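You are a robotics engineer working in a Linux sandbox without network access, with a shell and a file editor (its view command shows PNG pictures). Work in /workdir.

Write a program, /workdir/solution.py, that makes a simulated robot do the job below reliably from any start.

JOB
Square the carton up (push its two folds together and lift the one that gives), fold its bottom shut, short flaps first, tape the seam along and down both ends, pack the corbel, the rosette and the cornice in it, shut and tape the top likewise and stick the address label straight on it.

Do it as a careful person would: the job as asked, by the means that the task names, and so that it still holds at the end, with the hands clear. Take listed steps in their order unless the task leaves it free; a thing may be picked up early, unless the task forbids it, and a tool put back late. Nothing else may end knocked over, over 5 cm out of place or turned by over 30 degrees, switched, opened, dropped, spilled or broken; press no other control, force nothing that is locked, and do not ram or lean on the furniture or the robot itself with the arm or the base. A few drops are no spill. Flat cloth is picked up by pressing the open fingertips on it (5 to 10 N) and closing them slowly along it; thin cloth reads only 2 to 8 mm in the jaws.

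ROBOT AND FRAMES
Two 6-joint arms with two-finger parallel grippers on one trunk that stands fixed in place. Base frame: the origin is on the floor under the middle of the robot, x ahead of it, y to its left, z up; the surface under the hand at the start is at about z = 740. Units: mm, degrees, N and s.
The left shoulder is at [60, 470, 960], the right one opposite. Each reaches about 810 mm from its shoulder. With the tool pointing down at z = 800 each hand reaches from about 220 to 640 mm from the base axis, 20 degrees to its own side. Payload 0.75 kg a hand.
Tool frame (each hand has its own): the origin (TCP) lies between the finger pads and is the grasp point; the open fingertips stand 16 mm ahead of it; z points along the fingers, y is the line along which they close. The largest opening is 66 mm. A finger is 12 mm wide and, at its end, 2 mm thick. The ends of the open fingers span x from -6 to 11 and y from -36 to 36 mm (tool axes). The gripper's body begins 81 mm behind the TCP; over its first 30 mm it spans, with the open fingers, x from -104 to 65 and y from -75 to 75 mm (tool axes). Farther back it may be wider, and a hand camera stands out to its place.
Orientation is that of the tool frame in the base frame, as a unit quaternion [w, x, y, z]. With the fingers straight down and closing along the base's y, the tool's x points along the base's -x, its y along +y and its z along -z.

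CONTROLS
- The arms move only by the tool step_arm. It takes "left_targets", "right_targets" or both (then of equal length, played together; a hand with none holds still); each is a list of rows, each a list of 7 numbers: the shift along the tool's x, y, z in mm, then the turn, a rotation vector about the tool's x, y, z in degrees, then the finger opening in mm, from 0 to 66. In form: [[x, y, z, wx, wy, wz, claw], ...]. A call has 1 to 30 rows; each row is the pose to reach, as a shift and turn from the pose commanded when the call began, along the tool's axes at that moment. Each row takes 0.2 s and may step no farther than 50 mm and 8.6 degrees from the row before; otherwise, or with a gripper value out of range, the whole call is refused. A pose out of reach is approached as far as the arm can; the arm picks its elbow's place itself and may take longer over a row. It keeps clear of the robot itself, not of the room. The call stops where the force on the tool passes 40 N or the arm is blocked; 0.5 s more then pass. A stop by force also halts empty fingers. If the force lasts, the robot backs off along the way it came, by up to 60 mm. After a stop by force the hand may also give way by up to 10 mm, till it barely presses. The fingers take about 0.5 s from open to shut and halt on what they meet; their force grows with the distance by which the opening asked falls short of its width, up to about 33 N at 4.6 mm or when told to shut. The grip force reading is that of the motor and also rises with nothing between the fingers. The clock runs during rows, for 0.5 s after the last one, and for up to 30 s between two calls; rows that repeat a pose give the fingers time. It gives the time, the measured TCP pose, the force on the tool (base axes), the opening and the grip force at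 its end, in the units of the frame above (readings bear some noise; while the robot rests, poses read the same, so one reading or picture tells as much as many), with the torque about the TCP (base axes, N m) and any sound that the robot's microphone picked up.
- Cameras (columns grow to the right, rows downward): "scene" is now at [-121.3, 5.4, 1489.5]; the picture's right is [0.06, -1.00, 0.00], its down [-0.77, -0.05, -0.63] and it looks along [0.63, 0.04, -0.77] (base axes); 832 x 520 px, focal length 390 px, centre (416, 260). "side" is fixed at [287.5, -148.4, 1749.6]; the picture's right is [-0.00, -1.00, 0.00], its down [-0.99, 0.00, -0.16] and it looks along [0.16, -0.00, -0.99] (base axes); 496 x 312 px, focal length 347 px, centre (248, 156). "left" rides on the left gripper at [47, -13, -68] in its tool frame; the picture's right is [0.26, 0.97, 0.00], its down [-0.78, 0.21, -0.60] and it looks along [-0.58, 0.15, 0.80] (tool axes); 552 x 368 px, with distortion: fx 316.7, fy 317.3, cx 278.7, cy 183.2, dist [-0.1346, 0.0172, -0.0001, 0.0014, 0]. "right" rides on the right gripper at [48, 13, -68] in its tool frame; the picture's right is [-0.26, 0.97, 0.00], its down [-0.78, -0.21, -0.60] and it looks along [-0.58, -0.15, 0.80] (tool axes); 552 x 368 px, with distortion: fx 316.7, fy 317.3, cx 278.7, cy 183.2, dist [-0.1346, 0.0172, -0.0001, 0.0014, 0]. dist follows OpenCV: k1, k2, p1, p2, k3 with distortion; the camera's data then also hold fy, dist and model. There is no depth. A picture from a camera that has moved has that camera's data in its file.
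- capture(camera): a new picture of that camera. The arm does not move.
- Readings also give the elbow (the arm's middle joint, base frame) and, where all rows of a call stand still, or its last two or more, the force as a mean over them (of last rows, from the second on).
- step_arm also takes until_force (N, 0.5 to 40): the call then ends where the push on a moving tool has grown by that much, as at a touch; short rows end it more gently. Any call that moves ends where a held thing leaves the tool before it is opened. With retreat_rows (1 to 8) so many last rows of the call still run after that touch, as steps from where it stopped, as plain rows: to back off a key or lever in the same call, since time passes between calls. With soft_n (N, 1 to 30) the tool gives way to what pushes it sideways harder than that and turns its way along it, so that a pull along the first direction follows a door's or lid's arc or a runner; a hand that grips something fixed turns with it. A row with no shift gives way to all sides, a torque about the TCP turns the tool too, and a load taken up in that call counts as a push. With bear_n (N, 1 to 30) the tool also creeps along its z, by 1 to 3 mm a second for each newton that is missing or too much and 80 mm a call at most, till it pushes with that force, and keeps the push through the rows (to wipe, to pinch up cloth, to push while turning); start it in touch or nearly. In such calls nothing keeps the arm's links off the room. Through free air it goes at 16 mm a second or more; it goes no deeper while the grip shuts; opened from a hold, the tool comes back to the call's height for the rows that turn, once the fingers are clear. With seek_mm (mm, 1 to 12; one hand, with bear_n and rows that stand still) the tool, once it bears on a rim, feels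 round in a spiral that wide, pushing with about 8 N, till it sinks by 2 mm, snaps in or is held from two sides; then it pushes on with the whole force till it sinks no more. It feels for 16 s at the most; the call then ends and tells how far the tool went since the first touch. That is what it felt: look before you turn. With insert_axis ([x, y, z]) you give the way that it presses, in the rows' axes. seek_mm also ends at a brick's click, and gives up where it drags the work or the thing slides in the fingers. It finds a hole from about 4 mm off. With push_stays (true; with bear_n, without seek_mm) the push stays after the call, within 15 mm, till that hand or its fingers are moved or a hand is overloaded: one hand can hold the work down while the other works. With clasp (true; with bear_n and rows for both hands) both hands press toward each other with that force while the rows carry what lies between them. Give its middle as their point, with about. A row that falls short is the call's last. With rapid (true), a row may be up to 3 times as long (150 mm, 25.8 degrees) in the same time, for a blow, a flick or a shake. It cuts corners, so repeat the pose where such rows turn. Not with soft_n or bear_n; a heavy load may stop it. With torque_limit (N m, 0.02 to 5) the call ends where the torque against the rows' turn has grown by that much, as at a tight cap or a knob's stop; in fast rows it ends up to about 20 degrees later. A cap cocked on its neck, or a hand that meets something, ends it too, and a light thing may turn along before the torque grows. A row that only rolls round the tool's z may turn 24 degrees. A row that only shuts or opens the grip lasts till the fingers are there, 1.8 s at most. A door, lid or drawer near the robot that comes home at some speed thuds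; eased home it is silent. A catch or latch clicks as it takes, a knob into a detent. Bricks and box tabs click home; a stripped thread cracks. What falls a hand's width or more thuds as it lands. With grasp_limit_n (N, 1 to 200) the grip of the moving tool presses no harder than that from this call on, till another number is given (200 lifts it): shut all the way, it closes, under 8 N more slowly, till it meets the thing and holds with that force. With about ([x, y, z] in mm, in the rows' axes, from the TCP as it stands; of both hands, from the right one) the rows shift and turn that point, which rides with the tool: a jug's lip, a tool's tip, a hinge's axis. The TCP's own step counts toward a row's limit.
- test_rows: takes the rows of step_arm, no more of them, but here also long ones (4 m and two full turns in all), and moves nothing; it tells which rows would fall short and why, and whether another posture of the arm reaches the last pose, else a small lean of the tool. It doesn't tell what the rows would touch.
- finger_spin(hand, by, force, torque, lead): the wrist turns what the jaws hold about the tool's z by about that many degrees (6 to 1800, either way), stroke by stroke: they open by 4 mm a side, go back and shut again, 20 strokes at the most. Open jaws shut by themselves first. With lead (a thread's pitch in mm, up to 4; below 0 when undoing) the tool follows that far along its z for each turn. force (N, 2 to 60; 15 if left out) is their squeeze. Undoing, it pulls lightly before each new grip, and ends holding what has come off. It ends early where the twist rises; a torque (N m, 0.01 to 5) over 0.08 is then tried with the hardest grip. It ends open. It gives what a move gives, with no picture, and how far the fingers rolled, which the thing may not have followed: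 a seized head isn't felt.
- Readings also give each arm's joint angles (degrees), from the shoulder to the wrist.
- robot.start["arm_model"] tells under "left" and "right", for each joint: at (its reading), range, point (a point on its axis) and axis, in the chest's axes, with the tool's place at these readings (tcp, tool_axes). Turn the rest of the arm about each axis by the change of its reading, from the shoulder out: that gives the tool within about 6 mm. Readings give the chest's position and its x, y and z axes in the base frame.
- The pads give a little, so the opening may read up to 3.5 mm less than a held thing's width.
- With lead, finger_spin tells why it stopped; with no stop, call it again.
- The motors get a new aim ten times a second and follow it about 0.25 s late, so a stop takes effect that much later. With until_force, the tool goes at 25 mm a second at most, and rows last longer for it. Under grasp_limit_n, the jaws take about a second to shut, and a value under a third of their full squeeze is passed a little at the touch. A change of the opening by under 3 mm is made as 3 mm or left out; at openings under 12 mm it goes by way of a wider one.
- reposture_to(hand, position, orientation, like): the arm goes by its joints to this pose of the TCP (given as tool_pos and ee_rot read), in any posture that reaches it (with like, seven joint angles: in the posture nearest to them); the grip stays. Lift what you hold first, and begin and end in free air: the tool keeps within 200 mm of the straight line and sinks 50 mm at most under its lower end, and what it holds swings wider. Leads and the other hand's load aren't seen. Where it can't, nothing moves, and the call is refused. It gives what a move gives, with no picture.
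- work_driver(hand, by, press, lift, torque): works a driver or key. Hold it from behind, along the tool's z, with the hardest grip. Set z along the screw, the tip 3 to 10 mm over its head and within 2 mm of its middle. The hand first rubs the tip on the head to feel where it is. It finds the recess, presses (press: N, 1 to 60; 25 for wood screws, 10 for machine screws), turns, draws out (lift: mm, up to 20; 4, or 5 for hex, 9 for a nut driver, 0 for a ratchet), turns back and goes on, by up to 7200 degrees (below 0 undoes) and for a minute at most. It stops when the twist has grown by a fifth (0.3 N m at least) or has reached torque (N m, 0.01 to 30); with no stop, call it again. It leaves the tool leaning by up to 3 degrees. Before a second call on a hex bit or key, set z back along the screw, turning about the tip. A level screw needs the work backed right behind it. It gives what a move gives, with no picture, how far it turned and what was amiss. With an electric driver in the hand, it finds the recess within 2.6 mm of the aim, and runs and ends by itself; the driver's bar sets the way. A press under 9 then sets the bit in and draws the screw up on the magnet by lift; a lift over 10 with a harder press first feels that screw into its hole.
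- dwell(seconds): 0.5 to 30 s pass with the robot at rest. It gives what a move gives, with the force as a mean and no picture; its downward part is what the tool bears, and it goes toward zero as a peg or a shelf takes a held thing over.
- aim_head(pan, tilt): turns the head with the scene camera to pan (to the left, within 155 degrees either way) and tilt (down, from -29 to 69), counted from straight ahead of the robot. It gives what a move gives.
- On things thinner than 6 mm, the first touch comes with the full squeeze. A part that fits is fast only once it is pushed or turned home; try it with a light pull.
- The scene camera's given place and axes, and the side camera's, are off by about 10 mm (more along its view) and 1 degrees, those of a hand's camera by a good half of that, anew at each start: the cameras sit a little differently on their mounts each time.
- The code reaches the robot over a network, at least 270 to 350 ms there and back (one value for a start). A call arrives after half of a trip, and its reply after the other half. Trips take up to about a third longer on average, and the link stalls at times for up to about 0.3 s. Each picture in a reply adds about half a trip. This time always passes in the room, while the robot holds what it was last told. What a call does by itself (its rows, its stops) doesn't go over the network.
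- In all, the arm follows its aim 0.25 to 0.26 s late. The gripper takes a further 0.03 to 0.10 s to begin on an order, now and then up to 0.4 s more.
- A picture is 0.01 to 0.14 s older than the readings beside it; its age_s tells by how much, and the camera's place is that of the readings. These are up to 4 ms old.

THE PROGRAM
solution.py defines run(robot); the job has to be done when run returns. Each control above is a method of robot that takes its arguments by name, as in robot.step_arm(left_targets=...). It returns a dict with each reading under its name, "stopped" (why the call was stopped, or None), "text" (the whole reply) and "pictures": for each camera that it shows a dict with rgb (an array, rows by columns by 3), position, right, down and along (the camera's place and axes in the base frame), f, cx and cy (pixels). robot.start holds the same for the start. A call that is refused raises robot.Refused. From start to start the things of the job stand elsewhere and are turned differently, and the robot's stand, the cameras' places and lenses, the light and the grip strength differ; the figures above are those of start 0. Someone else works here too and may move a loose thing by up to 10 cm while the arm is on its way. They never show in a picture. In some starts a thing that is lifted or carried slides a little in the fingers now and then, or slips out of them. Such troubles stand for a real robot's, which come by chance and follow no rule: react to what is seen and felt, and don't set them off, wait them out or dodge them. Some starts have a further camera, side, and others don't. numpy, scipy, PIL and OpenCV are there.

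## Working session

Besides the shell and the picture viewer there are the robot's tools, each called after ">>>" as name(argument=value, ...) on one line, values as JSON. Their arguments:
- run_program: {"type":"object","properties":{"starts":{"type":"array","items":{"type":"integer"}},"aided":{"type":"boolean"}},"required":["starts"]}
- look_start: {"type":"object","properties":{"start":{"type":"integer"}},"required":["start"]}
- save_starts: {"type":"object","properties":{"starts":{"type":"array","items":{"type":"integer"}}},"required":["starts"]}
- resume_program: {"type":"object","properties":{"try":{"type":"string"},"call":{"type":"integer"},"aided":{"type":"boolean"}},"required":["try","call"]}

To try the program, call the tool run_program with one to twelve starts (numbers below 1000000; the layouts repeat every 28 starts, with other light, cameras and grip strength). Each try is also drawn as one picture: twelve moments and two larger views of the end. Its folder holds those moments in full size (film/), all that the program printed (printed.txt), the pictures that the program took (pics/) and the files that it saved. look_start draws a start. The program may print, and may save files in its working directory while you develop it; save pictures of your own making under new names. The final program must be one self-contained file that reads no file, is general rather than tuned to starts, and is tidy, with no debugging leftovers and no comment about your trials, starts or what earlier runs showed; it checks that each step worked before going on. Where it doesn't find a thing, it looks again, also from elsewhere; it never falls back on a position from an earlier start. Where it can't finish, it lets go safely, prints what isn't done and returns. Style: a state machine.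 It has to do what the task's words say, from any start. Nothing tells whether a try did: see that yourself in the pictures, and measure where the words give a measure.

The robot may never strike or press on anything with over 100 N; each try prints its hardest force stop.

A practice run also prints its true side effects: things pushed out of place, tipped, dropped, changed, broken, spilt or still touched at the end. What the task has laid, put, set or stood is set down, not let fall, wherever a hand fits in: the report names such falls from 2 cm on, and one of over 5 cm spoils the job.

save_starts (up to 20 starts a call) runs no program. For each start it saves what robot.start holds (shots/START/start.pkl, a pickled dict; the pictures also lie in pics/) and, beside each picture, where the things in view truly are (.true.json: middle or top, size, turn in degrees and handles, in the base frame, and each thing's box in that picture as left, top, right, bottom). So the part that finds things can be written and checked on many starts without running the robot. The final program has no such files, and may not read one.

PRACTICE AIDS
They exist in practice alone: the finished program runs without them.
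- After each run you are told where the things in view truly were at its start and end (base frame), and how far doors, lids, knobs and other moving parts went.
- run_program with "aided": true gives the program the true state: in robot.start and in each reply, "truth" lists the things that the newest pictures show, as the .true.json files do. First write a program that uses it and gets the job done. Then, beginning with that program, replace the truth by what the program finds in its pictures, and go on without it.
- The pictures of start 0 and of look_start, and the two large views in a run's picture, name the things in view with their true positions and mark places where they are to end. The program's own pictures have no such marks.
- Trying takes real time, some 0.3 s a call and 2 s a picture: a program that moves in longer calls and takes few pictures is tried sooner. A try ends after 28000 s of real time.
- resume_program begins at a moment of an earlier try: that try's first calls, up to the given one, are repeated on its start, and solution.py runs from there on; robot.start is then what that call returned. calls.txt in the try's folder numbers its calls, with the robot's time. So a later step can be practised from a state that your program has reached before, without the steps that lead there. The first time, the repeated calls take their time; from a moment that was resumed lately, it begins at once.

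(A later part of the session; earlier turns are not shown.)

```bash
cd /workdir; for d in runs/085_start*; do echo "## $d"; grep -E "TROUBLE|STOP|END|tint" $d/log.txt | cut -c1-210; done
```

```text
## runs/085_start28
   STOP 112 ['stopped in row 2 (right hand): the force on the tool passed its limit at 40 N (the readings are'] lay_out:1530
  tint scene 57 59 61 63 65 67 68 69 71 73 74 74
  tint right 44 43
  tint left 6 4
TROUBLE 421 check_tape Trouble('the tape does not run all the way') check_tape:2058
  tint scene 57 60 62 63 66 67 68 69 71 73 73 75
  tint right 43 43
  tint left 71 63
  tint scene 49 52 56 58 60 62 64 65 66 67 69 71
  tint right 47 35
  tint left 55 25
END done {'check_tape': 0} []
## runs/085_start29
   STOP 187 ['stopped in row 2 (left hand): the held thing left the tool; the commanded pose is now the measu'] crease_first:1775 crease:1764
   STOP 204 ['stopped in row 2 (left hand): the held thing left the tool; the commanded pose is now the measu'] crease_second:1781 crease:1764
  tint scene 50 53 55 57 60 62 63 65 66 68 69 70
  tint right 46 48
  tint left 72 56
   STOP 528 ['stopped in row 2 (left hand): the held thing left the tool; the commanded pose is now the measu'] fold_top:2174 crease:1764
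  tint scene 44 47 50 52 54 56 58 60 62 63 65 68
  tint right 53 51
  tint left 59 35
END done {'check_tape': 0} []
## runs/085_start30
  tint scene 58 59 61 64 67 68 69 70 72 74 75 77
  tint right 37 35
  tint left 58 52
   STOP 495 ['stopped in row 1 (left hand): the held thing left the tool; the commanded pose is now the measu'] fold_top:2174 crease:1764
   STOP 502 ['stopped in row 3 (left hand): the held thing left the tool; the commanded pose is now the measu'] fold_top:2175 hold_far_end:2169
  tint scene -0 16 57 60 62 64 66 68 69 71 71 76
  tint right 34 32
  tint left 21 27
TROUBLE 651 check_tape Trouble('the tape does not run all the way') check_tape:2058
  tint scene 54 56 58 60 63 65 66 68 70 71 72 75
  tint right 34 30
  tint left 44 29
END done {'check_tape': 0} []
## runs/085_start31
   STOP 47 ['stopped in row 3 (left hand): the held thing left the tool; the commanded pose is now the measu'] clear_table:1503 fetch:1493 take:1404
TROUBLE 50 clear_table Trouble('a move was stopped (stopped in row 3 (left hand): the held thing left the tool)') clear_table:1503 fetch:1493 take_logged:2472 take:1404 go:800 move_logged:2509 move:750
   STOP 233 ['stopped in row 2 (left hand): the held thing left the tool; the commanded pose is now the measu'] crease_first:1775 crease:1764
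  tint scene 57 58 60 62 64 65 66 68 68 70 71 72
  tint right 53 59
  tint left 70 56
   STOP 561 ['stopped in row 2 (left hand): the held thing left the tool; the commanded pose is now the measu'] fold_top:2174 crease:1764
  tint scene 51 54 57 59 60 61 63 64 65 67 67 70
  tint right 63 54
  tint left 46 19
END done {'clear_table': 1, 'check_tape': 0} []
## runs/085_start32
   STOP 94 ['stopped in row 2 (right hand): the force on the tool passed its limit at 46 N (the readings are'] lay_out:1530
   STOP 99 ['stopped in row 2 (right hand): the force on the tool passed its limit at 40 N (the readings are'] lay_out:1530
   STOP 203 ['stopped in row 2 (left hand): the held thing left the tool; the commanded pose is now the measu'] crease_second:1781 crease:1764
  tint scene 57 59 61 64 65 67 67 68 71 72 72 73
  tint right 46 52
  tint left 66 54
   STOP 497 ['stopped in row 2 (left hand): the held thing left the tool; the commanded pose is now the measu'] fold_top:2174 crease:1764
TROUBLE 556 fold_top Trouble('the carton is not as it should be') fold_top:2178 fold_long_flaps:1840 fold_near_flap:1832 see_carton:1689
TROUBLE 572 refold Trouble('the right hand cannot reach [ 508. -162.  863.]') refold:1850 slide_carton:2086 go:800 move_logged:2509 move:738 check:657
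TROUBLE 593 refold Trouble('the right hand cannot reach [ 509. -163.  863.]') refold:1850 slide_carton:2086 go:800 move_logged:2509 move:738 check:657
TROUBLE 614 refold Trouble('the right hand cannot reach [ 509. -162.  863.]') refold:1850 slide_carton:2086 go:800 move_logged:2509 move:738 check:657
END recover {'check_tape': 0, 'fold_top': 1, 'refold': 3} []
## runs/085_start33
   STOP 103 ['stopped in row 2 (right hand): the force on the tool passed its limit at 40 N (the readings are'] lay_out:1530
   STOP 107 ['stopped in row 2 (right hand): the force on the tool passed its limit at 40 N (the readings are'] lay_out:1530
   STOP 202 ['stopped in row 2 (left hand): the held thing left the tool; the commanded pose is now the measu'] crease_second:1781 crease:1764
  tint scene 58 60 61 64 65 67 68 69 70 71 72 73
  tint right 50 51
  tint left 68 59
  tint scene 53 56 58 60 62 64 65 66 67 68 69 71
  tint right 54 46
  tint left 54 34
TROUBLE 667 stick_label Trouble('there is no free way for the right hand') stick_label:2226 transit:1218
TROUBLE 675 stick_label Trouble('there is no free way for the right hand') stick_label:2226 transit:1218
TROUBLE 683 stick_label Trouble('there is no free way for the right hand') stick_label:2226 transit:1218
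TROUBLE 691 stick_label Trouble('there is no free way for the right hand') stick_label:2226 transit:1218
END give_up {'check_tape': 0, 'stick_label': 4} []
## runs/085_start34
   STOP 99 ['stopped in row 4 (right hand): the force on the tool passed its limit at 40 N (the readings are'] lay_out:1530
   STOP 103 ['stopped in row 3 (right hand): the force on the tool passed its limit at 40 N (the readings are'] lay_out:1530
   STOP 122 ['stopped in row 2 (right hand): the force on the tool passed its limit at 40 N (the readings are'] lay_out:1530
   STOP 124 ['stopped in row 5 (right hand): the force on the tool passed its limit at 40 N (the readings are'] lay_out:1530
   STOP 200 ['stopped in row 2 (left hand): the held thing left the tool; the commanded pose is now the measu'] crease_first:1775 crease:1764
  tint scene 56 57 59 61 63 64 65 67 68 69 70 72
  tint right 55 57
  tint left 60 47
  tint scene 49 51 54 56 58 59 61 62 63 65 66 69
  tint right 63 55
  tint left 51 36
END done {'check_tape': 0} []
## runs/085_start35
   STOP 85 ['stopped in row 2 (right hand): the force on the tool passed its limit at 40 N (the readings are'] lay_out:1530
   STOP 189 ['stopped in row 2 (left hand): the held thing left the tool; the commanded pose is now the measu'] crease_second:1781 crease:1764
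  tint scene 57 59 62 63 66 67 68 70 71 71 73 74
  tint right 27 40
  tint left 64 58
   STOP 492 ['stopped in row 2 (left hand): the held thing left the tool; the commanded pose is now the measu'] fold_top:2174 crease:1764
   STOP 525 ['stopped in row 3 (right hand): the force on the tool passed its limit at 40 N (the readings are'] fold_top:2178 fold_long_flaps:1839 let_go:1771
TROUBLE 528 fold_top Trouble('a move was stopped (stopped in row 3 (right hand): the force on the tool passed its limit at 40 N (the readings are from after the stop))') fold_top:2178 fold_long_flaps:1839 let_g
  tint scene 52 54 56 59 60 63 63 65 66 66 69 71
  tint right 35 34
  tint left 57 52
END done {'check_tape': 0, 'fold_top': 1} []
## runs/085_start37
   STOP 144 ['stopped in row 3 (right hand): the force on the tool passed its limit at 40 N (the readings are'] square_up:1561
   STOP 189 ['stopped in row 1 (left hand): the held thing left the tool; the commanded pose is now the measu'] crease_first:1775 crease:1764
   STOP 210 ['stopped in row 2 (left hand): the held thing left the tool; the commanded pose is now the measu'] crease_second:1781 crease:1764
  tint scene 58 59 62 64 65 69 72 73 74 74 76 77
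  tint right 43 48
  tint left 54 45
   STOP 499 ['stopped in row 2 (left hand): the held thing left the tool; the commanded pose is now the measu'] fold_top:2174 crease:1764
   STOP 500 ['stopped in row 2 (left hand): the held thing left the tool; the commanded pose is now the measu'] fold_top:2174 crease:1764
   STOP 507 ['stopped in row 4 (left hand): the held thing left the tool; the commanded pose is now the measu'] fold_top:2175 hold_far_end:2169
  tint scene 52 55 58 60 64 63 67 68 71 72 74 77
  tint right 48 40
  tint left 41 25
END done {'check_tape': 0} []
## runs/085_start38
TROUBLE 40 clear_table Trouble('the right hand cannot reach [565.  18. 787.]') clear_table:1503 fetch:1493 take_logged:2472 take:1388 go:800 move_logged:2509 move:738 check:657
   STOP 111 ['stopped in row 2 (right hand): the force on the tool passed its limit at 40 N (the readings are'] lay_out:1530
   STOP 191 ['stopped in row 2 (left hand): the held thing left the tool; the commanded pose is now the measu'] crease_first:1775 crease:1764
   STOP 209 ['stopped in row 2 (left hand): the held thing left the tool; the commanded pose is now the measu'] crease_second:1781 crease:1764
  tint scene 56 58 60 62 65 67 67 69 71 73 73 75
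  tint right 50 60
  tint left 65 53
   STOP 390 ['stopped in row 6 (right hand): the force on the tool passed its limit at 56 N (the readings are'] to_bench:2120 hold_at:1714 pinch_wall:1699
TROUBLE 393 to_bench Trouble('a move was stopped (stopped in row 6 (right hand): the force on the tool passed its limit at 56 N (the readings are from after the stop))') to_bench:2120 hold_at:1714 pinch_wall:16
   STOP 404 ['stopped in row 6 (right hand): the force on the tool passed its limit at 46 N (the readings are'] to_bench:2120 hold_at:1714 pinch_wall:1699
TROUBLE 407 to_bench Trouble('a move was stopped (stopped in row 6 (right hand): the force on the tool passed its limit at 46 N (the readings are from after the stop))') to_bench:2120 hold_at:1714 pinch_wall:16
   STOP 419 ['stopped in row 6 (right hand): the force on the tool passed its limit at 53 N (the readings are'] to_bench:2120 hold_at:1714 pinch_wall:1699
TROUBLE 422 to_bench Trouble('a move was stopped (stopped in row 6 (right hand): the force on the tool passed its limit at 53 N (the readings are from after the stop))') to_bench:2120 hold_at:1714 pinch_wall:16
END recover {'clear_table': 1, 'check_tape': 0, 'to_bench': 3} []
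## runs/085_start39
   STOP 97 ['stopped in row 2 (right hand): the force on the tool passed its limit at 40 N (the readings are'] lay_out:1530
   STOP 178 ['stopped in row 2 (left hand): the held thing left the tool; the commanded pose is now the measu'] crease_first:1775 crease:1764
  tint scene 56 58 60 63 51 6 3 2 3 3 3 34
  tint right 52 42
  tint left -2 -0
TROUBLE 371 check_tape Trouble('the tape does not run all the way') check_tape:2058
  tint scene 57 58 61 63 65 67 68 69 71 72 74 75
  tint right 49 54
  tint left 64 49
   STOP 699 ['stopped in row 2 (left hand): the held thing left the tool; the commanded pose is now the measu'] fold_top:2175 hold_far_end:2164 let_go:1770
   STOP 707 ['stopped in row 4 (left hand): the held thing left the tool; the commanded pose is now the measu'] fold_top:2175 hold_far_end:2169
  tint scene 49 51 54 57 59 61 62 64 65 67 68 72
  tint right 55 51
  tint left 45 24
## runs/085_start41
   STOP 93 ['stopped in row 4 (right hand): the force on the tool passed its limit at 43 N (the readings are'] lay_out:1530
   STOP 177 ['stopped in row 2 (left hand): the held thing left the tool; the commanded pose is now the measu'] crease_first:1775 crease:1764
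   STOP 197 ['stopped in row 1 (left hand): the held thing left the tool; the commanded pose is now the measu'] crease_second:1781 crease:1764
  tint scene 60 62 63 65 67 68 69 70 72 73 72 75
  tint right 49 49
  tint left 70 61
TROUBLE 463 pack Trouble('the grip missed the cornice') pack:2136 take_logged:2472 take:1399
TROUBLE 494 pack Trouble('the cornice is out of reach') pack:2134 fetch:1490 shove:1471
TROUBLE 503 pack Trouble('the cornice is out of reach') pack:2134 fetch:1490 shove:1471
TROUBLE 512 pack Trouble('the cornice is out of reach') pack:2134 fetch:1490 shove:1471
END give_up {'check_tape': 0, 'pack': 4} []
```

```bash
cd /workdir; python3 - <<'E'
from PIL import Image
ims=[Image.open(f'runs/085_start{k}/film.png') for k in (28,29,30,31,34,35,37)]
print(ims[0].size)
import glob; print(sorted(glob.glob('runs/085_start28/film/*')))
E
tail -5 runs/085_start39/log.txt | cut -c1-200; cat runs/085_start28/printed.txt | tail -5
```

```text
(1280, 1000)
['runs/085_start28/film/00_0s.png', 'runs/085_start28/film/01_693s.png', 'runs/085_start28/film/02_950s.png', 'runs/085_start28/film/03_1012s.png', 'runs/085_start28/film/04_1234s.png', 'runs/085_start28/film/05_1448s.png', 'runs/085_start28/film/06_1491s.png', 'runs/085_start28/film/07_1586s.png', 'runs/085_start28/film/08_1594s.png', 'runs/085_start28/film/09_1601s.png', 'runs/085_start28/film/10_1678s.png', 'runs/085_start28/film/11_1839s.png']
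== 846 t1687 take_label
  850 r label ok q0.97 n125 at(579 -361 815) h-90 tw(-1 1 0 0 0 0) err(-6 4 0) -0
  854 r label ok q0.97 n124 at(579 -361 815) h-90 tw(0 1 0 0 0 0) err(-6 4 0) -0
== 862 t1721 stick_label
  863 s carton ok q0.72 n120 at(373 -129 792) h-40 tw(-2 0 1 0 0 0) err(-7 4 2) -0? c(334 -194 790) y140.0 t90 L=87 b[90 90? 90? 90?] t[90 94? 90 90] 
```

```bash
cd /workdir; ls runs/085_start39 | grep -v -E "^(eye|ov|mark)_"; tail -6 runs/085_start39/trace.txt | cut -c1-200; tail -3 runs/085_start39/calls.txt | cut -c1-200; cat runs/085_start39/printed.txt | tail; python3 - <<'E'
from PIL import Image
ks=(28,30,35,37)
W=Image.new('RGB',(1280,800))
for i,k in enumerate(ks):
    im=Image.open(f'runs/085_start{k}/film.png').crop((0,600,1280,1000))
    W.paste(im.crop((0,0,640,400)) if i%2==0 else im.crop((640,0,1280,400)),(640*(i%2),400*(i//2)))
W.save('tmp/m1.png')
E
```

```text
log.txt
pics
printed.txt
solution.py
trace.txt
864 stick_label:2226  r w(-22 -32 90) e(3 0 2) P(0 0 0) F(4 -9 2) o0  
867 stick_label:2226 settled r w(-22 -32 90) e(-1 0 -1) P(0 0 0) F(-1 5 -5) o0  
868 stick_label:2228  r w(-43 -32 10) e(5 -1 0) P(0 0 0) F(6 -7 3) o0  
869 stick_label:2229 op14.0 r w(-43 -32 10) e(4 0 -1) P(0 0 0) F(2 -4 2) o14  
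870 stick_label:2231  r w(-53 -32 10) e(3 -1 -2) P(0 0 0) F(6 -9 3) o14  
871 stick_label:2231  r w(-73 -32 10) e(4 -1 0) P(0 0 0) F(6 -9 3) o14  tail: cannot open 'runs/085_start39/calls.txt' for reading: No such file or directory
```

View /workdir/tmp/m1.png

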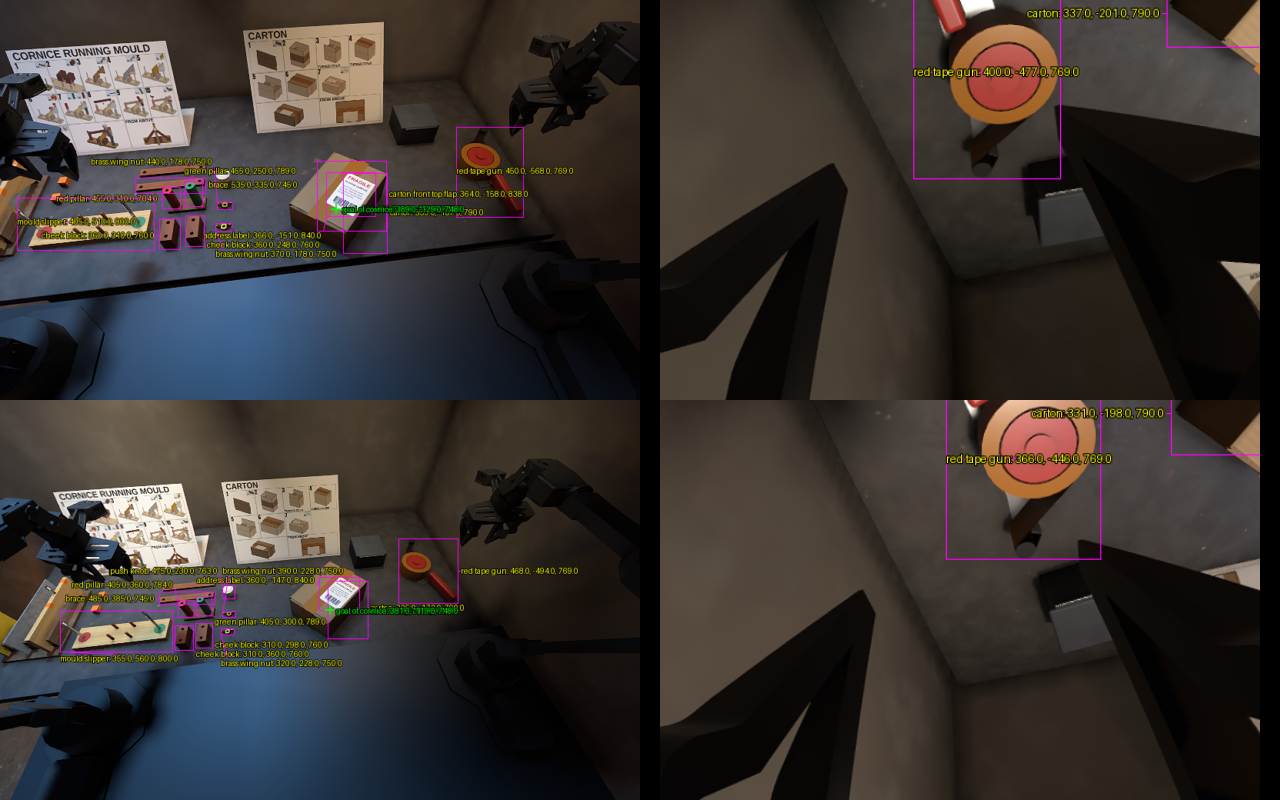

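```bash
cd /workdir; awk '$1>=490 && $1<=556' runs/085_start32/trace.txt | cut -c1-215; grep -E "^  5[0-5][0-9] |^  49[0-9]" runs/085_start32/log.txt | cut -c1-180
```

```text
490 fold_top:2174 crease:1754  l w(-184 0 57) e(3 -1 2) P(0 0 0) F(1 0 4) o66  
491 fold_top:2174 crease:1755  l w(-167 0 37) e(0 -1 2) P(0 0 0) F(-8 4 1) o66  
493 fold_top:2174 crease:1755 settled l w(-167 0 37) e(-1 0 0) P(0 0 0) F(5 -3 -2) o66  
494 fold_top:2174 crease:1759  l w(-109 0 22) e(-1 4 -3) P(2 0 -2) F(-16 7 2) o65 r w(5 -76 -10) e(1 -1 -2) P(-1 0 0) F(1 1 5) o2  
495 fold_top:2174 crease:1759  l w(-93 0 -10) e(0 3 -3) P(0 0 -2) F(-13 6 5) o66 r w(5 -76 -10) e(1 -1 -2) P(-1 0 0) F(1 2 6) o2  
496 fold_top:2174 crease:1763  l w(-96 0 -35) e(3 2 3) P(0 0 -2) F(1 -1 7) o66 r w(5 -76 -10) e(1 -1 -2) P(0 0 0) F(-2 0 6) o2  
498 fold_top:2174 crease:1764  l w(-96 0 -35) e(0 5 -2) P(0 0 -2) F(5 -1 0) o16 r w(5 -76 -10) e(5 -3 -1) P(0 0 0) F(1 -11 -2) o2  
498 fold_top:2174 crease:1764 op16.3 l w(-96 0 -35) e(0 5 -2) P(0 0 -2) F(5 -1 0) o16  
499 hold_far_end:2164 let_go:1770 op50.0 r w(5 -76 -10) e(1 0 1) P(0 0 0) F(-1 -8 0) o50  
500 hold_far_end:2164 let_go:1771  r w(136 -76 95) e(0 -1 -2) P(0 0 0) F(-4 -9 -2) o50  
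501 fold_top:2175 hold_far_end:2165  r w(133 -76 52) e(2 -1 -3) P(0 0 0) F(1 1 4) o50  
502 fold_top:2175 hold_far_end:2165 settled r w(133 -76 52) e(0 0 0) P(0 0 0) F(0 -2 -5) o50  
503 fold_top:2175 hold_far_end:2169  l w(-96 0 -35) e(1 3 0) P(3 0 0) F(-5 2 1) o17 r w(90 -76 45) e(3 -2 -1) P(-3 0 -2) F(7 11 1) o50  
504 fold_top:2175 hold_far_end:2169  l w(-96 0 -35) e(2 3 0) P(2 0 0) F(11 -7 0) o17 r w(72 -76 27) e(5 -2 -2) P(-2 0 -3) F(4 1 7) o50  
505 fold_top:2175 hold_far_end:2169  l w(-96 0 -35) e(1 2 0) P(0 0 0) F(7 -3 0) o17 r w(68 -76 -6) e(0 -1 -2) P(0 0 -4) F(0 2 8) o50  
506 fold_top:2175 hold_far_end:2170 op2.6 r w(68 -76 -6) e(3 -3 -4) P(0 0 -4) F(2 0 8) o3  
507 fold_top:2176 let_go:1770 op65.9 l w(-96 0 -35) e(2 0 1) P(0 0 0) F(11 -6 -3) o66  
508 fold_top:2176 let_go:1771  l w(-190 0 110) e(0 2 -2) P(0 0 0) F(11 -7 -1) o66  
511 fold_long_flaps:1836 fold_far_flap:1793  l w(-35 130 95) e(-1 1 5) P(0 0 0) F(0 0 4) o66  
512 fold_long_flaps:1836 fold_far_flap:1793 settled l w(-35 130 95) e(-1 1 -3) P(0 0 0) F(-12 3 -2) o66  
515 fold_long_flaps:1836 fold_far_flap:1795  l w(-35 105 60) e(2 0 6) P(0 0 0) F(0 0 2) o0  c(331 -188 790) y140.0 t90 L=89 b[90 90? 90 90] t[93 91 1 -1] 
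519 fold_long_flaps:1836 fold_far_flap:1795 settled l w(-35 105 60) e(0 -1 0) P(0 0 0) F(8 -2 -1) o0  c(331 -188 790) y140.0 t90 L=89 b[90 90? 90 90] t[93 91 1 -1] 
521 fold_long_flaps:1836 fold_far_flap:1801  l w(-35 64 59) e(1 5 -1) P(0 -5 -1) F(-13 10 2) o0  c(331 -188 790) y140.0 t90 L=89 b[90 90? 90 90] t[93 91 1 14] 
523 fold_long_flaps:1836 fold_far_flap:1801  l w(-35 50 53) e(2 7 -3) P(0 -5 -3) F(-8 9 5) o0  c(331 -188 790) y140.0 t90 L=89 b[90 90? 90 90] t[93 91 1 28] 
525 fold_long_flaps:1836 fold_far_flap:1801  l w(-35 38 44) e(2 11 -7) P(0 -4 -4) F(-8 10 4) o0  c(331 -188 790) y140.0 t90 L=89 b[90 90? 90 90] t[93 91 1 45] 
527 fold_long_flaps:1836 fold_far_flap:1801  l w(-35 29 32) e(2 10 -9) P(0 -3 -6) F(-4 7 6) o0  c(331 -188 790) y140.0 t90 L=89 b[90 90 90 90?] t[93 91 1 66] 
529 fold_long_flaps:1836 fold_far_flap:1801  l w(-35 22 5) e(3 12 -2) P(0 0 -6) F(-3 4 19) o0  c(331 -188 790) y140.0 t90 L=89 b[90 90 90? 90] t[93 92 1 90] 
531 fold_long_flaps:1836 fold_far_flap:1809  l w(-35 22 5) e(3 12 -2) P(0 0 -10) F(-7 4 24) o0  c(331 -188 790) y140.0 t90 L=89 b[90 90 90? 90] t[93 94 1 90] 
532 fold_long_flaps:1839 let_go:1770 op47.4 r w(64 -75 -6) e(11 -12 -4) P(0 0 0) F(3 -9 15) o47  
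533 fold_long_flaps:1839 let_go:1771  r w(50 -77 50) e(15 -13 -20) P(0 0 0) F(5 1 -25) o50  
534 fold_long_flaps:1840 fold_near_flap:1818  r w(60 -63 52) e(10 -13 -11) P(0 0 0) F(-2 -20 -10) o49  
535 fold_long_flaps:1840 fold_near_flap:1822  r w(60 -29 45) e(25 -15 1) P(0 2 -1) F(3 -28 10) o47  
536 fold_long_flaps:1840 fold_near_flap:1822  r w(60 -10 28) e(40 -18 -4) P(0 1 -2) F(7 -27 5) o47  
537 fold_long_flaps:1840 fold_near_flap:1822  r w(60 -1 3) e(42 -22 -10) P(0 0 -3) F(9 -19 2) o47  
538 fold_long_flaps:1840 fold_near_flap:1824  r w(60 -1 3) e(42 -22 -10) P(0 0 -8) F(9 -20 14) o47  
539 fold_long_flaps:1840 fold_near_flap:1826  l w(-60 15 18) e(0 1 -5) P(0 0 0) F(2 -1 -5) o0  
540 fold_long_flaps:1840 fold_near_flap:1827  l w(-60 0 15) e(6 13 4) P(0 0 0) F(-13 10 2) o55  
543 fold_long_flaps:1840 fold_near_flap:1827 settled l w(-60 0 15) e(4 8 1) P(0 0 0) F(12 1 1) o54  
544 fold_long_flaps:1840 fold_near_flap:1828  l w(-60 0 8) e(1 9 -8) P(0 0 -6) F(1 5 13) o54  
545 fold_long_flaps:1840 fold_near_flap:1828  l w(-60 0 5) e(1 9 -6) P(0 0 -6) F(-3 6 16) o54  
546 fold_long_flaps:1840 fold_near_flap:1828  l w(-60 0 2) e(1 9 -4) P(0 0 -6) F(-9 9 18) o54  
547 fold_long_flaps:1840 fold_near_flap:1828  l w(-60 0 -1) e(2 7 -1) P(0 0 -6) F(-6 6 19) o53  
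548 fold_long_flaps:1840 fold_near_flap:1828  l w(-60 0 -4) e(4 8 1) P(0 0 -6) F(-4 6 18) o54  
549 fold_long_flaps:1840 fold_near_flap:1828  l w(-60 0 -7) e(4 9 0) P(0 0 -6) F(-3 5 18) o53  
550 fold_long_flaps:1840 fold_near_flap:1828  l w(-60 0 -7) e(4 9 0) P(0 0 -10) F(-5 7 27) o53  
551 fold_long_flaps:1840 fold_near_flap:1830  r w(90 -1 63) e(2 0 -2) P(0 0 0) F(0 1 -6) o50  
552 fold_near_flap:1831 rest:1305  r w(191 -310 191) e(-1 1 1) P(0 0 0) F(5 5 5) o66  
  509 s carton ok q0.68 n55 at(382 -129 791) h-40 tw(1 -5 1 0 0 1) err(2 -1 1) 0 c(331 -188 790) y140.0 t90 L=89 b[90 90 90 90] t[93 91 1 -1] 
  513 l carton NO q0.46 n31 at(382 -129 791) h-40 tw(2 2 -2 0 0 0) err(2 -1 1) 0 c(331 -188 790) y140.0 t90 L=89 b[90 90 90 90] t[93 91 1 -1] 
  553 s carton NO q0.11 n7 at(382 -129 791) h-40 tw(8 4 1 0 0 -3) err(-35 -56 1) -15 c(382 -142 790) y155.0 t90 L=92? b[90 90 90 90] t[89 112 -20 55] 
```

```bash
cd /workdir; for k in 28 29 30 31 33 34 35 37 39; do echo "# $k"; n=$(grep -n "hold_far_end:2170" runs/085_start$k/trace.txt | head -1 | cut -d: -f1); tail -n +$n runs/085_start$k/trace.txt | grep -E "hold_far_end:2170|fold_far_flap:1809|fold_long_flaps:1839|fold_near_flap:1818" | head -5 | sed -E 's/fold_[a-z_]*:[0-9]* //; s/c\(.*t\[/t[/' | cut -c1-150; done; sed -n 1,59p src/shapes.py
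```

```text
# 28
713 hold_far_end:2170 op2.3 r w(68 -76 -6) e(4 -2 -5) P(0 0 -4) F(1 -3 7) o2  
736 fold_far_flap:1809  l w(-35 22 5) e(3 15 -2) P(0 0 -10) F(-7 6 30) o0  t[100 95 0 90] 
737 let_go:1770 op49.5 r w(60 -74 -6) e(3 -4 -7) P(0 0 0) F(2 -1 6) o50  
738 let_go:1771  r w(50 -77 50) e(1 0 -1) P(0 0 0) F(0 0 -6) o50  
739 fold_near_flap:1818  r w(60 -63 52) e(0 1 1) P(0 0 0) F(-3 -11 -2) o50  
# 29
536 hold_far_end:2170 op2.6 r w(68 -77 -6) e(2 -5 -4) P(0 0 -4) F(2 -2 8) o3  
559 fold_far_flap:1809  l w(-35 22 5) e(3 13 -3) P(0 0 -10) F(-7 5 27) o0  t[98 90 0 90] 
560 let_go:1770 op50.2 r w(61 -73 -6) e(2 -6 -4) P(0 0 0) F(-1 -2 2) o50  
561 let_go:1771  r w(50 -77 50) e(0 1 0) P(0 0 0) F(0 1 -6) o50  
562 fold_near_flap:1818  r w(60 -63 52) e(-2 0 0) P(0 0 0) F(-2 -10 -2) o50  
# 30
504 hold_far_end:2170 op2.3 r w(68 -76 -6) e(1 -2 -6) P(0 0 -4) F(0 -3 4) o2  
529 fold_far_flap:1809  l w(-35 22 5) e(6 20 0) P(0 0 -10) F(-7 6 29) o0  t[100 95 0 90] 
530 let_go:1770 op49.5 r w(63 -77 -6) e(1 -3 -7) P(0 0 0) F(2 0 4) o50  
531 let_go:1771  r w(50 -79 50) e(2 1 -2) P(0 0 0) F(1 1 -5) o50  
532 fold_near_flap:1818  r w(60 -65 52) e(2 0 0) P(0 0 0) F(-2 -9 -2) o50  
# 31
569 hold_far_end:2170 op2.4 r w(68 -77 -6) e(2 -6 -6) P(0 0 -4) F(-1 -3 6) o2  
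594 fold_far_flap:1809  l w(-35 22 5) e(3 19 -3) P(0 0 -10) F(-15 9 28) o0  t[100 96 0 90] 
595 let_go:1770 op48.3 r w(63 -73 -6) e(13 -15 -9) P(0 0 0) F(3 -10 9) o48  
596 let_go:1771  r w(50 -79 50) e(3 -3 -5) P(0 0 0) F(0 1 -5) o50  
597 fold_near_flap:1818  r w(60 -65 52) e(1 -3 -4) P(0 0 0) F(-2 -8 -1) o50  
# 33
503 hold_far_end:2170 op2.6 r w(68 -77 -6) e(1 -4 -5) P(0 0 -4) F(0 -4 9) o3  
528 fold_far_flap:1809  l w(-35 22 5) e(3 14 -3) P(0 0 -10) F(-5 3 26) o0  t[95 95 0 90] 
529 let_go:1770 op48.5 r w(63 -73 -6) e(9 -13 -8) P(0 0 0) F(3 -10 8) o48  
530 let_go:1771  r w(50 -77 50) e(1 -1 0) P(0 0 0) F(1 1 -5) o50  
531 fold_near_flap:1818  r w(60 -63 52) e(-1 0 -1) P(0 0 0) F(-2 -9 -1) o50  
# 34
522 hold_far_end:2170 op2.8 r w(68 -77 -6) e(2 -5 -5) P(0 0 -4) F(1 -2 6) o3  
547 fold_far_flap:1809  l w(-35 22 5) e(4 19 -2) P(0 0 -10) F(-15 9 24) o0  t[98 94 -0 90] 
548 let_go:1770 op49.8 r w(63 -75 -6) e(1 -7 -7) P(0 0 0) F(0 -2 6) o50  
549 let_go:1771  r w(50 -80 50) e(1 -2 -1) P(0 0 0) F(0 0 -5) o50  
550 fold_near_flap:1818  r w(60 -66 52) e(-1 -2 0) P(0 0 0) F(-3 -8 0) o50  
# 35
500 hold_far_end:2170 op2.7 r w(68 -76 -6) e(2 -4 -5) P(0 0 -4) F(0 -2 7) o3  
523 fold_far_flap:1809  l w(-35 22 5) e(3 14 -4) P(0 0 -10) F(-4 4 24) o0  t[94 91 0 90] 
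524 let_go:1770 op47.6 r w(64 -75 -6) e(13 -11 -5) P(0 0 0) F(3 -9 8) o48  
561 fold_far_flap:1809  l w(-60 22 5) e(-4 -1 -3) P(0 0 -10) F(-7 1 25) o0  t[90 91 -0 90] 
562 let_go:1770 op50.0 r w(5 -77 -10) e(3 -2 -3) P(0 0 0) F(1 1 3) o50  
# 37
509 hold_far_end:2170 op2.8 r w(68 -76 -6) e(1 0 0) P(0 0 -4) F(2 7 2) o3  
531 fold_far_flap:1809  l w(-35 22 5) e(5 18 -1) P(0 0 -10) F(-8 6 30) o0  t[91 95 0 90] 
532 let_go:1770 op49.8 r w(61 -77 -6) e(2 -4 -1) P(0 0 0) F(0 -2 1) o50  
533 let_go:1771  r w(50 -80 50) e(0 0 0) P(0 0 0) F(1 0 -5) o50  
534 fold_near_flap:1818  r w(60 -66 52) e(-2 0 1) P(0 0 0) F(-1 -9 -2) o50  
# 39
709 hold_far_end:2170 op2.3 r w(68 -76 -6) e(4 -1 2) P(0 0 -4) F(2 2 -1) o2  
733 fold_far_flap:1809  l w(-35 22 5) e(2 15 -3) P(0 0 -10) F(-2 3 26) o0  t[90 94 0 90] 
734 let_go:1770 op50.4 r w(63 -76 -6) e(0 -2 2) P(0 0 0) F(1 2 -1) o50  
735 let_go:1771  r w(50 -79 50) e(-1 -1 -1) P(0 0 0) F(0 1 -5) o50  
736 fold_near_flap:1818  r w(60 -65 52) e(-1 -2 0) P(0 0 0) F(-3 -9 -2) o50  


WARM, PALE, PINK, DARK = (1.0, 0.0, -0.8), (0.5, 0.3, 0.2), (1.2, -0.6, -0.3), (-0.33, -0.34, -0.33)


def finger_solids(opening, grow=0.0, length=70.0):
    def ring(side, d):
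        x0, x1 = -1.75 - 0.354 * d - grow, 7.78 + 0.203 * d + grow
        inner, outer = opening / 2 - 1.09 + 0.096 * d - grow, opening / 2 + 0.4 + 0.43 * d + grow
        return [(x, side * y, 16.0 - d) for x, y in ((x0, inner), (x1, inner), (x1, outer), (x0, outer))]
    return [Solid(ring(side, -grow), ring(side, length)) for side in (-1, 1)]


def extruded(profile, y):
    return Solid(*[[(x, side, z) for x, z in profile] for side in y])


CORBEL = Shape([block((-42.5, -34), (-24, 24), (0, 50)),
                extruded([(-34, 0), (-5, 0), (-5, 37), (-17, 46.5), (-26, 46), (-34, 42)], (-21, 21)),
                extruded([(-5, 0), (10, 0), (10, 28), (-5, 37)], (-21, 21)),
                extruded([(10, 0), (42.5, 0), (42.5, 19), (30, 24), (10, 28)], (-21, 21))], PALE, doubt=0.6)
CORNICE = Shape([block((-55, 55), (-22, 22), (0, 18.5)), block((-54.5, 54.5), (5, 22), (18.5, 34))]
                + [block((x - 6.5, x + 6.5), (-14.5, 5), (18.5, 29)) for x in range(-42, 43, 21)], WARM)
ROSETTE = Shape([block((-26, 26), (-26, 26), (0, 21))], PINK)
FLAT = Shape([block((-48, 48), (-30, 181.5), (0, 3)), block((-124, 124), (-27, 177), (0, 3)),
              block((-120, 120), (-177, -33), (0, 3)), block((-44, 44), (30, 181.5), (6, 9)),
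              block((-120, 120), (33, 178), (6, 9)), block((-48, 48), (-180.5, 30), (7.5, 10.5)),
              block((-124, 124), (-177, 28), (7.5, 10.5))], WARM, 0.3)
LABEL = Shape([block((-38, 38), (-57, 57), (-0.3, 0))], PALE, 0.0)
FEEDER = block((-62, 62), (-36, 88), (-75, -2))
HANDLE = [(24, -16), (38, -16), (42, -12), (42, 12), (38, 16), (24, 16), (20, 12), (20, -12)]
GUN = Shape([drum(-104.5, 58, 54, (-24, 24), 24), Solid(*[[(x, y, z) for y, z in HANDLE] for x in (-296, -164)]),
             drum(0, 0, 12, (-24, 24), 10)], (1.0, -0.4, -0.6), 0.4, 0.3)
ITEMS = {"corbel": CORBEL, "rosette": ROSETTE, "cornice": CORNICE}
ROBOT_DECK = block((-130, 190), (-700, 700), (790, DECK - 1))
UPRIGHT, SHUT = (0, 0, 0, 0), (90, 90, 90, 90)


def carton(upper, lower, skew=0.0):
    """The opened carton about its middle. For each end, the angles of its flaps at -s, +s, +n and -n."""
    solids = []
    for k, (heading, out, wide, high) in enumerate(((180, 105, 75, 44), (0, 105, 75, 44), (90, 75, 105, 48), (-90, 75, 105, 48))):
        wall = pose(out * vec(*cs(heading), 0), turn(EZ, heading))
        solids.append(block((-1.5, 1.5), (-wide - 1.5, wide + 1.5), (-high, high)).moved(wall))
        for end, angle in ((1, upper[k]), (-1, lower[k])):
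            flap = block((-1.5, 1.5), (3 - wide, wide - 3), (0, 76 * end))
            solids.append(flap.moved(wall @ pose(end * high * EZ, turn(EY, -end * angle))))
    shear = np.eye(4)
    shear[:2, 1] = cs(skew)[::-1]
    return Shape([s.moved(shear) for s in solids], WARM, 0.5, 0.3)


def arm_solids(arm, grow=7.0):
    joints = forward(arm.hand, arm.q)[1]
    boxes = (((-22, 22), (-75, 75), (-135, -81)), ((-105, 0), (-25, 25), (-149, -98)),
             ((0, 65), (-28, 28), (-100, -59)), ((-35, 35), (-38, 38), (-233, -135)))
    hand = [block(*[(a - grow, b + grow) for a, b in box]) for box in boxes] + finger_solids(arm.opening, 0.6 * grow, 95.0)
    return [rod(joints[0] - 130 * EZ, joints[0], 63 + grow), rod(joints[0], joints[2], 68 + grow),
            rod(joints[2], joints[3], 48 + grow)] + [s.moved(arm.at) for s in hand]
```

```bash
cd /workdir; cat src/rig.py
```

```text
SAG = vec(0.0, 1.8, 1.2, 2.5, 1.8, 0.0)
FRICTION = vec(0.12, 0.55, 0.55, 0.25, 0.3, 0.2)
FLEX = vec(0.0, 0.0, 0.6, 5.2, 2.4, 0.0)
STIFFNESS = np.radians(vec(75.0, 130.0, 160.0, 30.0, 60.0, 20.0))


class Trouble(Exception):
    """A step did not work."""


class Arm:
    """One arm: where it is meant to be, what it was told, where it reads, and how its joints give."""

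    def __init__(self, hand):
        self.hand = hand
        self.play, self.run, self.nudge = np.zeros(6), np.zeros(6), np.zeros(6)
        self.give = np.c_[SAG, FRICTION, np.zeros((6, 2))]
        self.doubt = np.array([np.diag([(0.3 * s) ** 2, (0.5 * f) ** 2, (0.4 * s) ** 2, 0.04])
                               for s, f in zip(SAG, FRICTION)])
        self.grip, self.load, self.push, self.point = 66.0, 0.0, np.zeros(3), np.zeros(3)
        self.offsets, self.bias, self.cargo = np.zeros(6), np.zeros(6), np.zeros((0, 3))
        self.reading = self.at = self.told = self.want = self.q = self.q_want = None
        self.force = self.moment = self.opening = self.squeeze = None

    def read(self, reply):
        h = self.hand
        self.reading = pose(reply[h + "_tool_pos"], from_quat(reply[h + "_ee_rot"]))
        self.q = np.delete(np.array(reply[h + "_joint angles"], float), 2)
        q = inverse(h, self.reading, self.q)
        if q is not None and np.abs(q - self.q).max() < 1.0:
            self.q = q
        self.at = self.pose_at(self.q) @ inv(forward(h, self.q)[0]) @ self.reading
        self.force, self.moment = np.array(reply[h + "_ft_force"]), np.array(reply[h + "_moment"])
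        self.opening, self.squeeze = reply[h + "_opening"], reply[h + "_grasp_force"]

    def correct(self, offsets, bias):
        """Takes a new estimate of how far the joints are off their readings, and the tool beyond that."""
        before = self.pose_at(self.q), self.pose_at(self.q_want)
        self.offsets, self.bias = offsets, bias
        self.at = self.pose_at(self.q) @ inv(before[0]) @ self.at
        self.want = self.pose_at(self.q_want) @ inv(before[1]) @ self.want

    def slack(self, q):
        """By how much the joints' true angles differ from their readings."""
        return self.offsets - FLEX * jacobian(self.hand, q)[2]

    def pose_at(self, q):
        """The true pose of the tool when the joints read q."""
        return nudged(forward(self.hand, q + self.slack(q))[0], self.bias)

    def joints(self, T, near=None):
        """What the joints read when the tool truly is at T; None out of reach."""
        T = nudged(T, -self.bias)
        q = posture(self.hand, T) if near is None else inverse(self.hand, T, near)
        return None if q is None else q - self.slack(q - self.offsets)

    def follow(self, path, q):
        """The least margin from the joints' limits and from a straight wrist along a path, and the angles on it."""
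        least, angles = 180.0, [q]
        for T in path:
            q = None if q is None else self.joints(T, q)
            if q is None or np.abs(q - angles[-1]).max() > 60 or q[4] * angles[-1][4] < 0:
                return -90.0, angles
            least = min(least, margin(q), abs(q[4]) - 10.0)
            angles.append(q)
        return least, angles

    def rest_here(self, told=None):
        self.told, self.want, self.q_want = self.reading if told is None else told, self.at, self.q.copy()
        self.play[:] = self.run[:] = 0
        self.keep_order()
        self.doubt[:, 3, 3] += (FRICTION + 0.1) ** 2

    def terms(self, q):
        lever = -jacobian(self.hand, q)[2]
        return np.c_[lever, -self.play, lever * self.load, np.ones(6)]

    def lead(self, q):
        """By how much each joint's command has to differ from its angle."""
        return self.push @ jacobian(self.hand, q, self.point)[:3] / STIFFNESS - (self.terms(q) * self.give).sum(1)

    def keep_order(self, change=0.0):
        q = inverse(self.hand, self.told, self.q_want)
        if q is not None:
            self.nudge = np.clip(q + change - self.q_want - self.lead(self.q_want), -3, 3)

    def check(self, path):
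        q = self.q_want
        for T in path:
            q = self.joints(T, q)
            if margin(q) < 0:
                raise Trouble(f"the {self.hand} hand cannot reach {np.round(tip_of(T))}")

    def order(self, T):
        """The command that makes the soft joints come to rest at T."""
        q = self.joints(T, self.q_want)
        dq = q - self.q_want
        self.play = np.clip(self.play + dq / 0.2, -1, 1)
        self.run = np.where(dq * self.run >= 0, self.run + dq, dq)
        self.nudge *= math.exp(-np.abs(dq[:3]).max() / 1.5 - np.abs(dq[3:]).max() / 4.0)
        self.want, self.q_want = T, q
        return forward(self.hand, q + self.lead(q) + self.nudge)[0]

    def learn(self):
        """After a move through free air: a Kalman step on each joint's sag and friction."""
        q = inverse(self.hand, self.told, self.q)
        if q is None:
            return
        for j, x in enumerate(self.terms(self.q_want)):
            if abs(self.run[j]) > 1.0:
                P = self.doubt[j]
                P[3, 3] += 0.01
                gain = P @ x / (x @ P @ x + (0.03 if j < 3 else 0.1))
                self.give[j] += gain * np.clip(self.q[j] - q[j] - x @ self.give[j], -1.5, 1.5)
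                P -= np.outer(gain, x @ P)
        self.give[:, 1] = np.clip(self.give[:, 1], 0.3 * FRICTION, 2.5 * FRICTION)
        self.run[:] = 0
        self.keep_order()

    def trim(self):
        """Changes the command by the distance between the wanted and the read pose."""
        error = self.q_want - self.q
        error[np.abs(error) < 0.08] = 0
        play = np.where((error * self.play > 0.5 * np.abs(error)) | (error == 0), self.play, 0.7 * np.sign(error))
        change = 0.9 * error + self.give[:, 1] * (play - self.play)
        self.play = play
        self.keep_order(change)


class Rig:
    """Moves both arms along paths of base-frame poses."""

    def __init__(self, robot):
        self.robot = robot
        self.left, self.right = Arm("left"), Arm("right")
        self.arms = {"left": self.left, "right": self.right}
        self.clock, self.reply, self.sounds = 0.0, None, []
        self.read(robot.start)
        for arm in self.arms.values():
            arm.rest_here()

    def read(self, reply):
        for arm in self.arms.values():
            arm.read(reply)
        self.clock, self.reply = reply["clock"], reply
        self.sounds += [word for line in reply.get("text", "").splitlines() if line.startswith("heard:")
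                        for word in line[6:].replace(",", " ").split()]

    def other(self, hand):
        return self.right if hand == "left" else self.left

    def look(self, camera):
        return Camera(self.robot.capture(camera=camera)["pictures"][camera])

    def wait(self, seconds):
        self.read(self.robot.dwell(seconds=seconds))

    def move(self, left=None, right=None, speed=150.0, grips=None, hold=0, may_stop=False, **options):
        """Runs through the poses given for each hand (lists of equal length). If it may stop, it tells why it did."""
        paths = {h: [p] if isinstance(p, np.ndarray) else list(p)
                 for h, p in (("left", left), ("right", right)) if p is not None}
        for h, g in (grips or {}).items():
            self.arms[h].grip = g
        step, twist = min(speed * 0.2, 36.0), min(max(speed * 0.045, 2.0), 6.0)
        rows = {h: [] for h in paths}
        for k in range(max(len(p) for p in paths.values())):
            legs = {h: (p[min(k, len(p)) - 1] if k else self.arms[h].want, p[min(k, len(p) - 1)])
                    for h, p in paths.items()}
            n = max(1, math.ceil(max(max(d / step, a / twist) for d, a in (gap(*leg) for leg in legs.values()))))
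            for h, leg in legs.items():
                rows[h] += [blend(*leg, (i + 1) / n) for i in range(n)]
        for h in rows:
            self.arms[h].check(rows[h])
            rows[h] += rows[h][-1:] * hold
        count, hitches = len(next(iter(rows.values()))), 0
        while count:
            wants, done = {h: arm.want for h, arm in self.arms.items()}, math.ceil(count / math.ceil(count / 28))
            stop = self.send({h: r[:done] for h, r in rows.items()}, options)
            if stop and self.harmless(stop) and hitches < 2 and not may_stop:
                done = int(np.argmin([sum(sum(gap(r[k], self.arms[h].at)) for h, r in rows.items()) for k in range(done)]))
                rows, hitches = {h: rows.get(h, [wants[h]] * count) for h in SIDE}, hitches + 1
            elif stop and may_stop:
                return stop
            elif stop:
                raise Trouble(f"a move was stopped ({stop.split(';')[0]})")
            rows, count = {h: r[done:] for h, r in rows.items()}, count - done
        return None

    def harmless(self, stop):
        """Whether a stop only tells of a row that fell short, or of a pinch that eased in a hand that carries nothing."""
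        return stop == "out of reach" or "left the tool" in stop and not any(
            arm.load for h, arm in self.arms.items() if h + " hand" in stop)

    def send(self, rows, options):
        orders = {h: [self.arms[h].order(T) for T in r] for h, r in rows.items()}
        jumps = [gap(self.arms[h].told, o[0]) for h, o in orders.items()]
        extra = math.ceil(max(max(d / 48.0, a / 8.3) for d, a in jumps)) - 1
        targets = {}
        for h, o in orders.items():
            arm = self.arms[h]
            o[:0] = [blend(arm.told, o[0], (i + 1) / (extra + 1)) for i in range(extra)]
            steps = [inv(arm.told) @ T for T in o]
            targets[h + "_targets"] = [[*D[:3, 3].tolist(), *rotvec(D[:3, :3]).tolist(), float(arm.grip)] for D in steps]
        self.read(self.robot.step_arm(**targets, **options))
        stop = self.reply["stopped"]
        for h, o in orders.items():
            arm = self.arms[h]
            if h + " hand out of reach" in self.reply["text"]:
                stop = stop or "out of reach"
                arm.rest_here(forward(h, arm.q + arm.lead(arm.q))[0])
            elif not self.reply["stopped"]:
                arm.told = o[-1]
            elif stop and "row's line" in self.reply["text"]:
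                line = [blend(A, B, s) for A, B in zip([arm.told] + o, o) for s in np.linspace(0, 1, 6)]
                arm.rest_here(min(line, key=lambda T: np.dot(gap(T, arm.reading), (1.0, 0.5))))
            else:
                arm.rest_here()
        if stop and "now the measured one" in self.reply["text"]:
            for arm in self.arms.values():
                arm.rest_here()
        return stop

    def settle(self, *hands, within=1.5, rounds=3):
        """Trims the commands till the hands read where they are meant to be."""
        for _ in range(rounds):
            off = [h for h in hands if np.dot(gap(self.arms[h].at, self.arms[h].want), (1.0, 1.0)) > within + 0.5]
            if not off:
                return
            for h in off:
                self.arms[h].trim()
            self.send({h: [self.arms[h].want] * 2 for h in off}, {})

    def go(self, left=None, right=None, within=1.5, **options):
        """A move through free air that ends where it is meant to."""
        self.move(left, right, **options)
        hands = [h for h, p in (("left", left), ("right", right)) if p is not None]
        for h in hands:
            self.arms[h].learn()
        self.settle(*hands, within=within)

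    def touch(self, hand, T, push, reach=12.0):
        """Goes to T and on along the push till the tool stops following; then it bears there with that push."""
        arm, way = self.arms[hand], unit(push)
        arm.push = np.asarray(push, float)
        for beyond in np.arange(0.0, reach + 0.1, 3.0):
            if self.move(**{hand: shifted(T, beyond * way)}, speed=40, hold=1, may_stop=True):
                return True
            lag = (arm.want[:3, 3] - arm.at[:3, 3]) @ way
            if lag > 1.5:
                play = arm.play.copy()
                arm.order(shifted(arm.want, -lag * way))
                arm.play = play
                self.move(**{hand: arm.want}, may_stop=True)
                return True
        return False

    def press(self, hand, T, force):
        """Feels for the surface under the fingertips at about T, and bears down on it."""
        arm = self.arms[hand]
        self.touch(hand, raised(T, 3), -6 * EZ, 15)
        for push in (force, 0.75 * force, 0.5 * force):
            arm.push = -push * EZ
            if not self.move(**{hand: arm.want}, hold=1, may_stop=True):
                return

    def drag(self, paths, force):
        """Bears down at the first pose of each hand's path and slides along the rest, following the surface."""
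        for hand, path in paths.items():
            self.press(hand, path[0], force)
        for k in range(0, len(path) - 1, 4):
            legs = {h: [raised(T, self.arms[h].at[2, 3] - p[k][2, 3]) for T in p[k + 1:k + 5]] for h, p in paths.items()}
            for h, leg in legs.items():
                self.arms[h].push = force * (0.3 * unit((leg[-1] - paths[h][k])[:3, 3] * (1, 1, 0) + 1e-6) - EZ)
            if self.move(**legs, speed=50, may_stop=True):
                force *= 0.75
        for hand in paths:
            self.arms[hand].push = np.zeros(3)

    def fingers(self, hand, opening, **options):
        self.arms[hand].grip = opening
        self.read(self.robot.step_arm(**{hand + "_targets": [[0.0] * 6 + [float(opening)]] * 2}, **options))
        stop, wants = self.reply["stopped"], (self.left.want, self.right.want)
        if stop and "now the measured one" in self.reply["text"]:
            for arm in self.arms.values():
                arm.rest_here()
            if self.harmless(stop):
                self.move(*wants, hold=1)
        return self.arms[hand].opening
```

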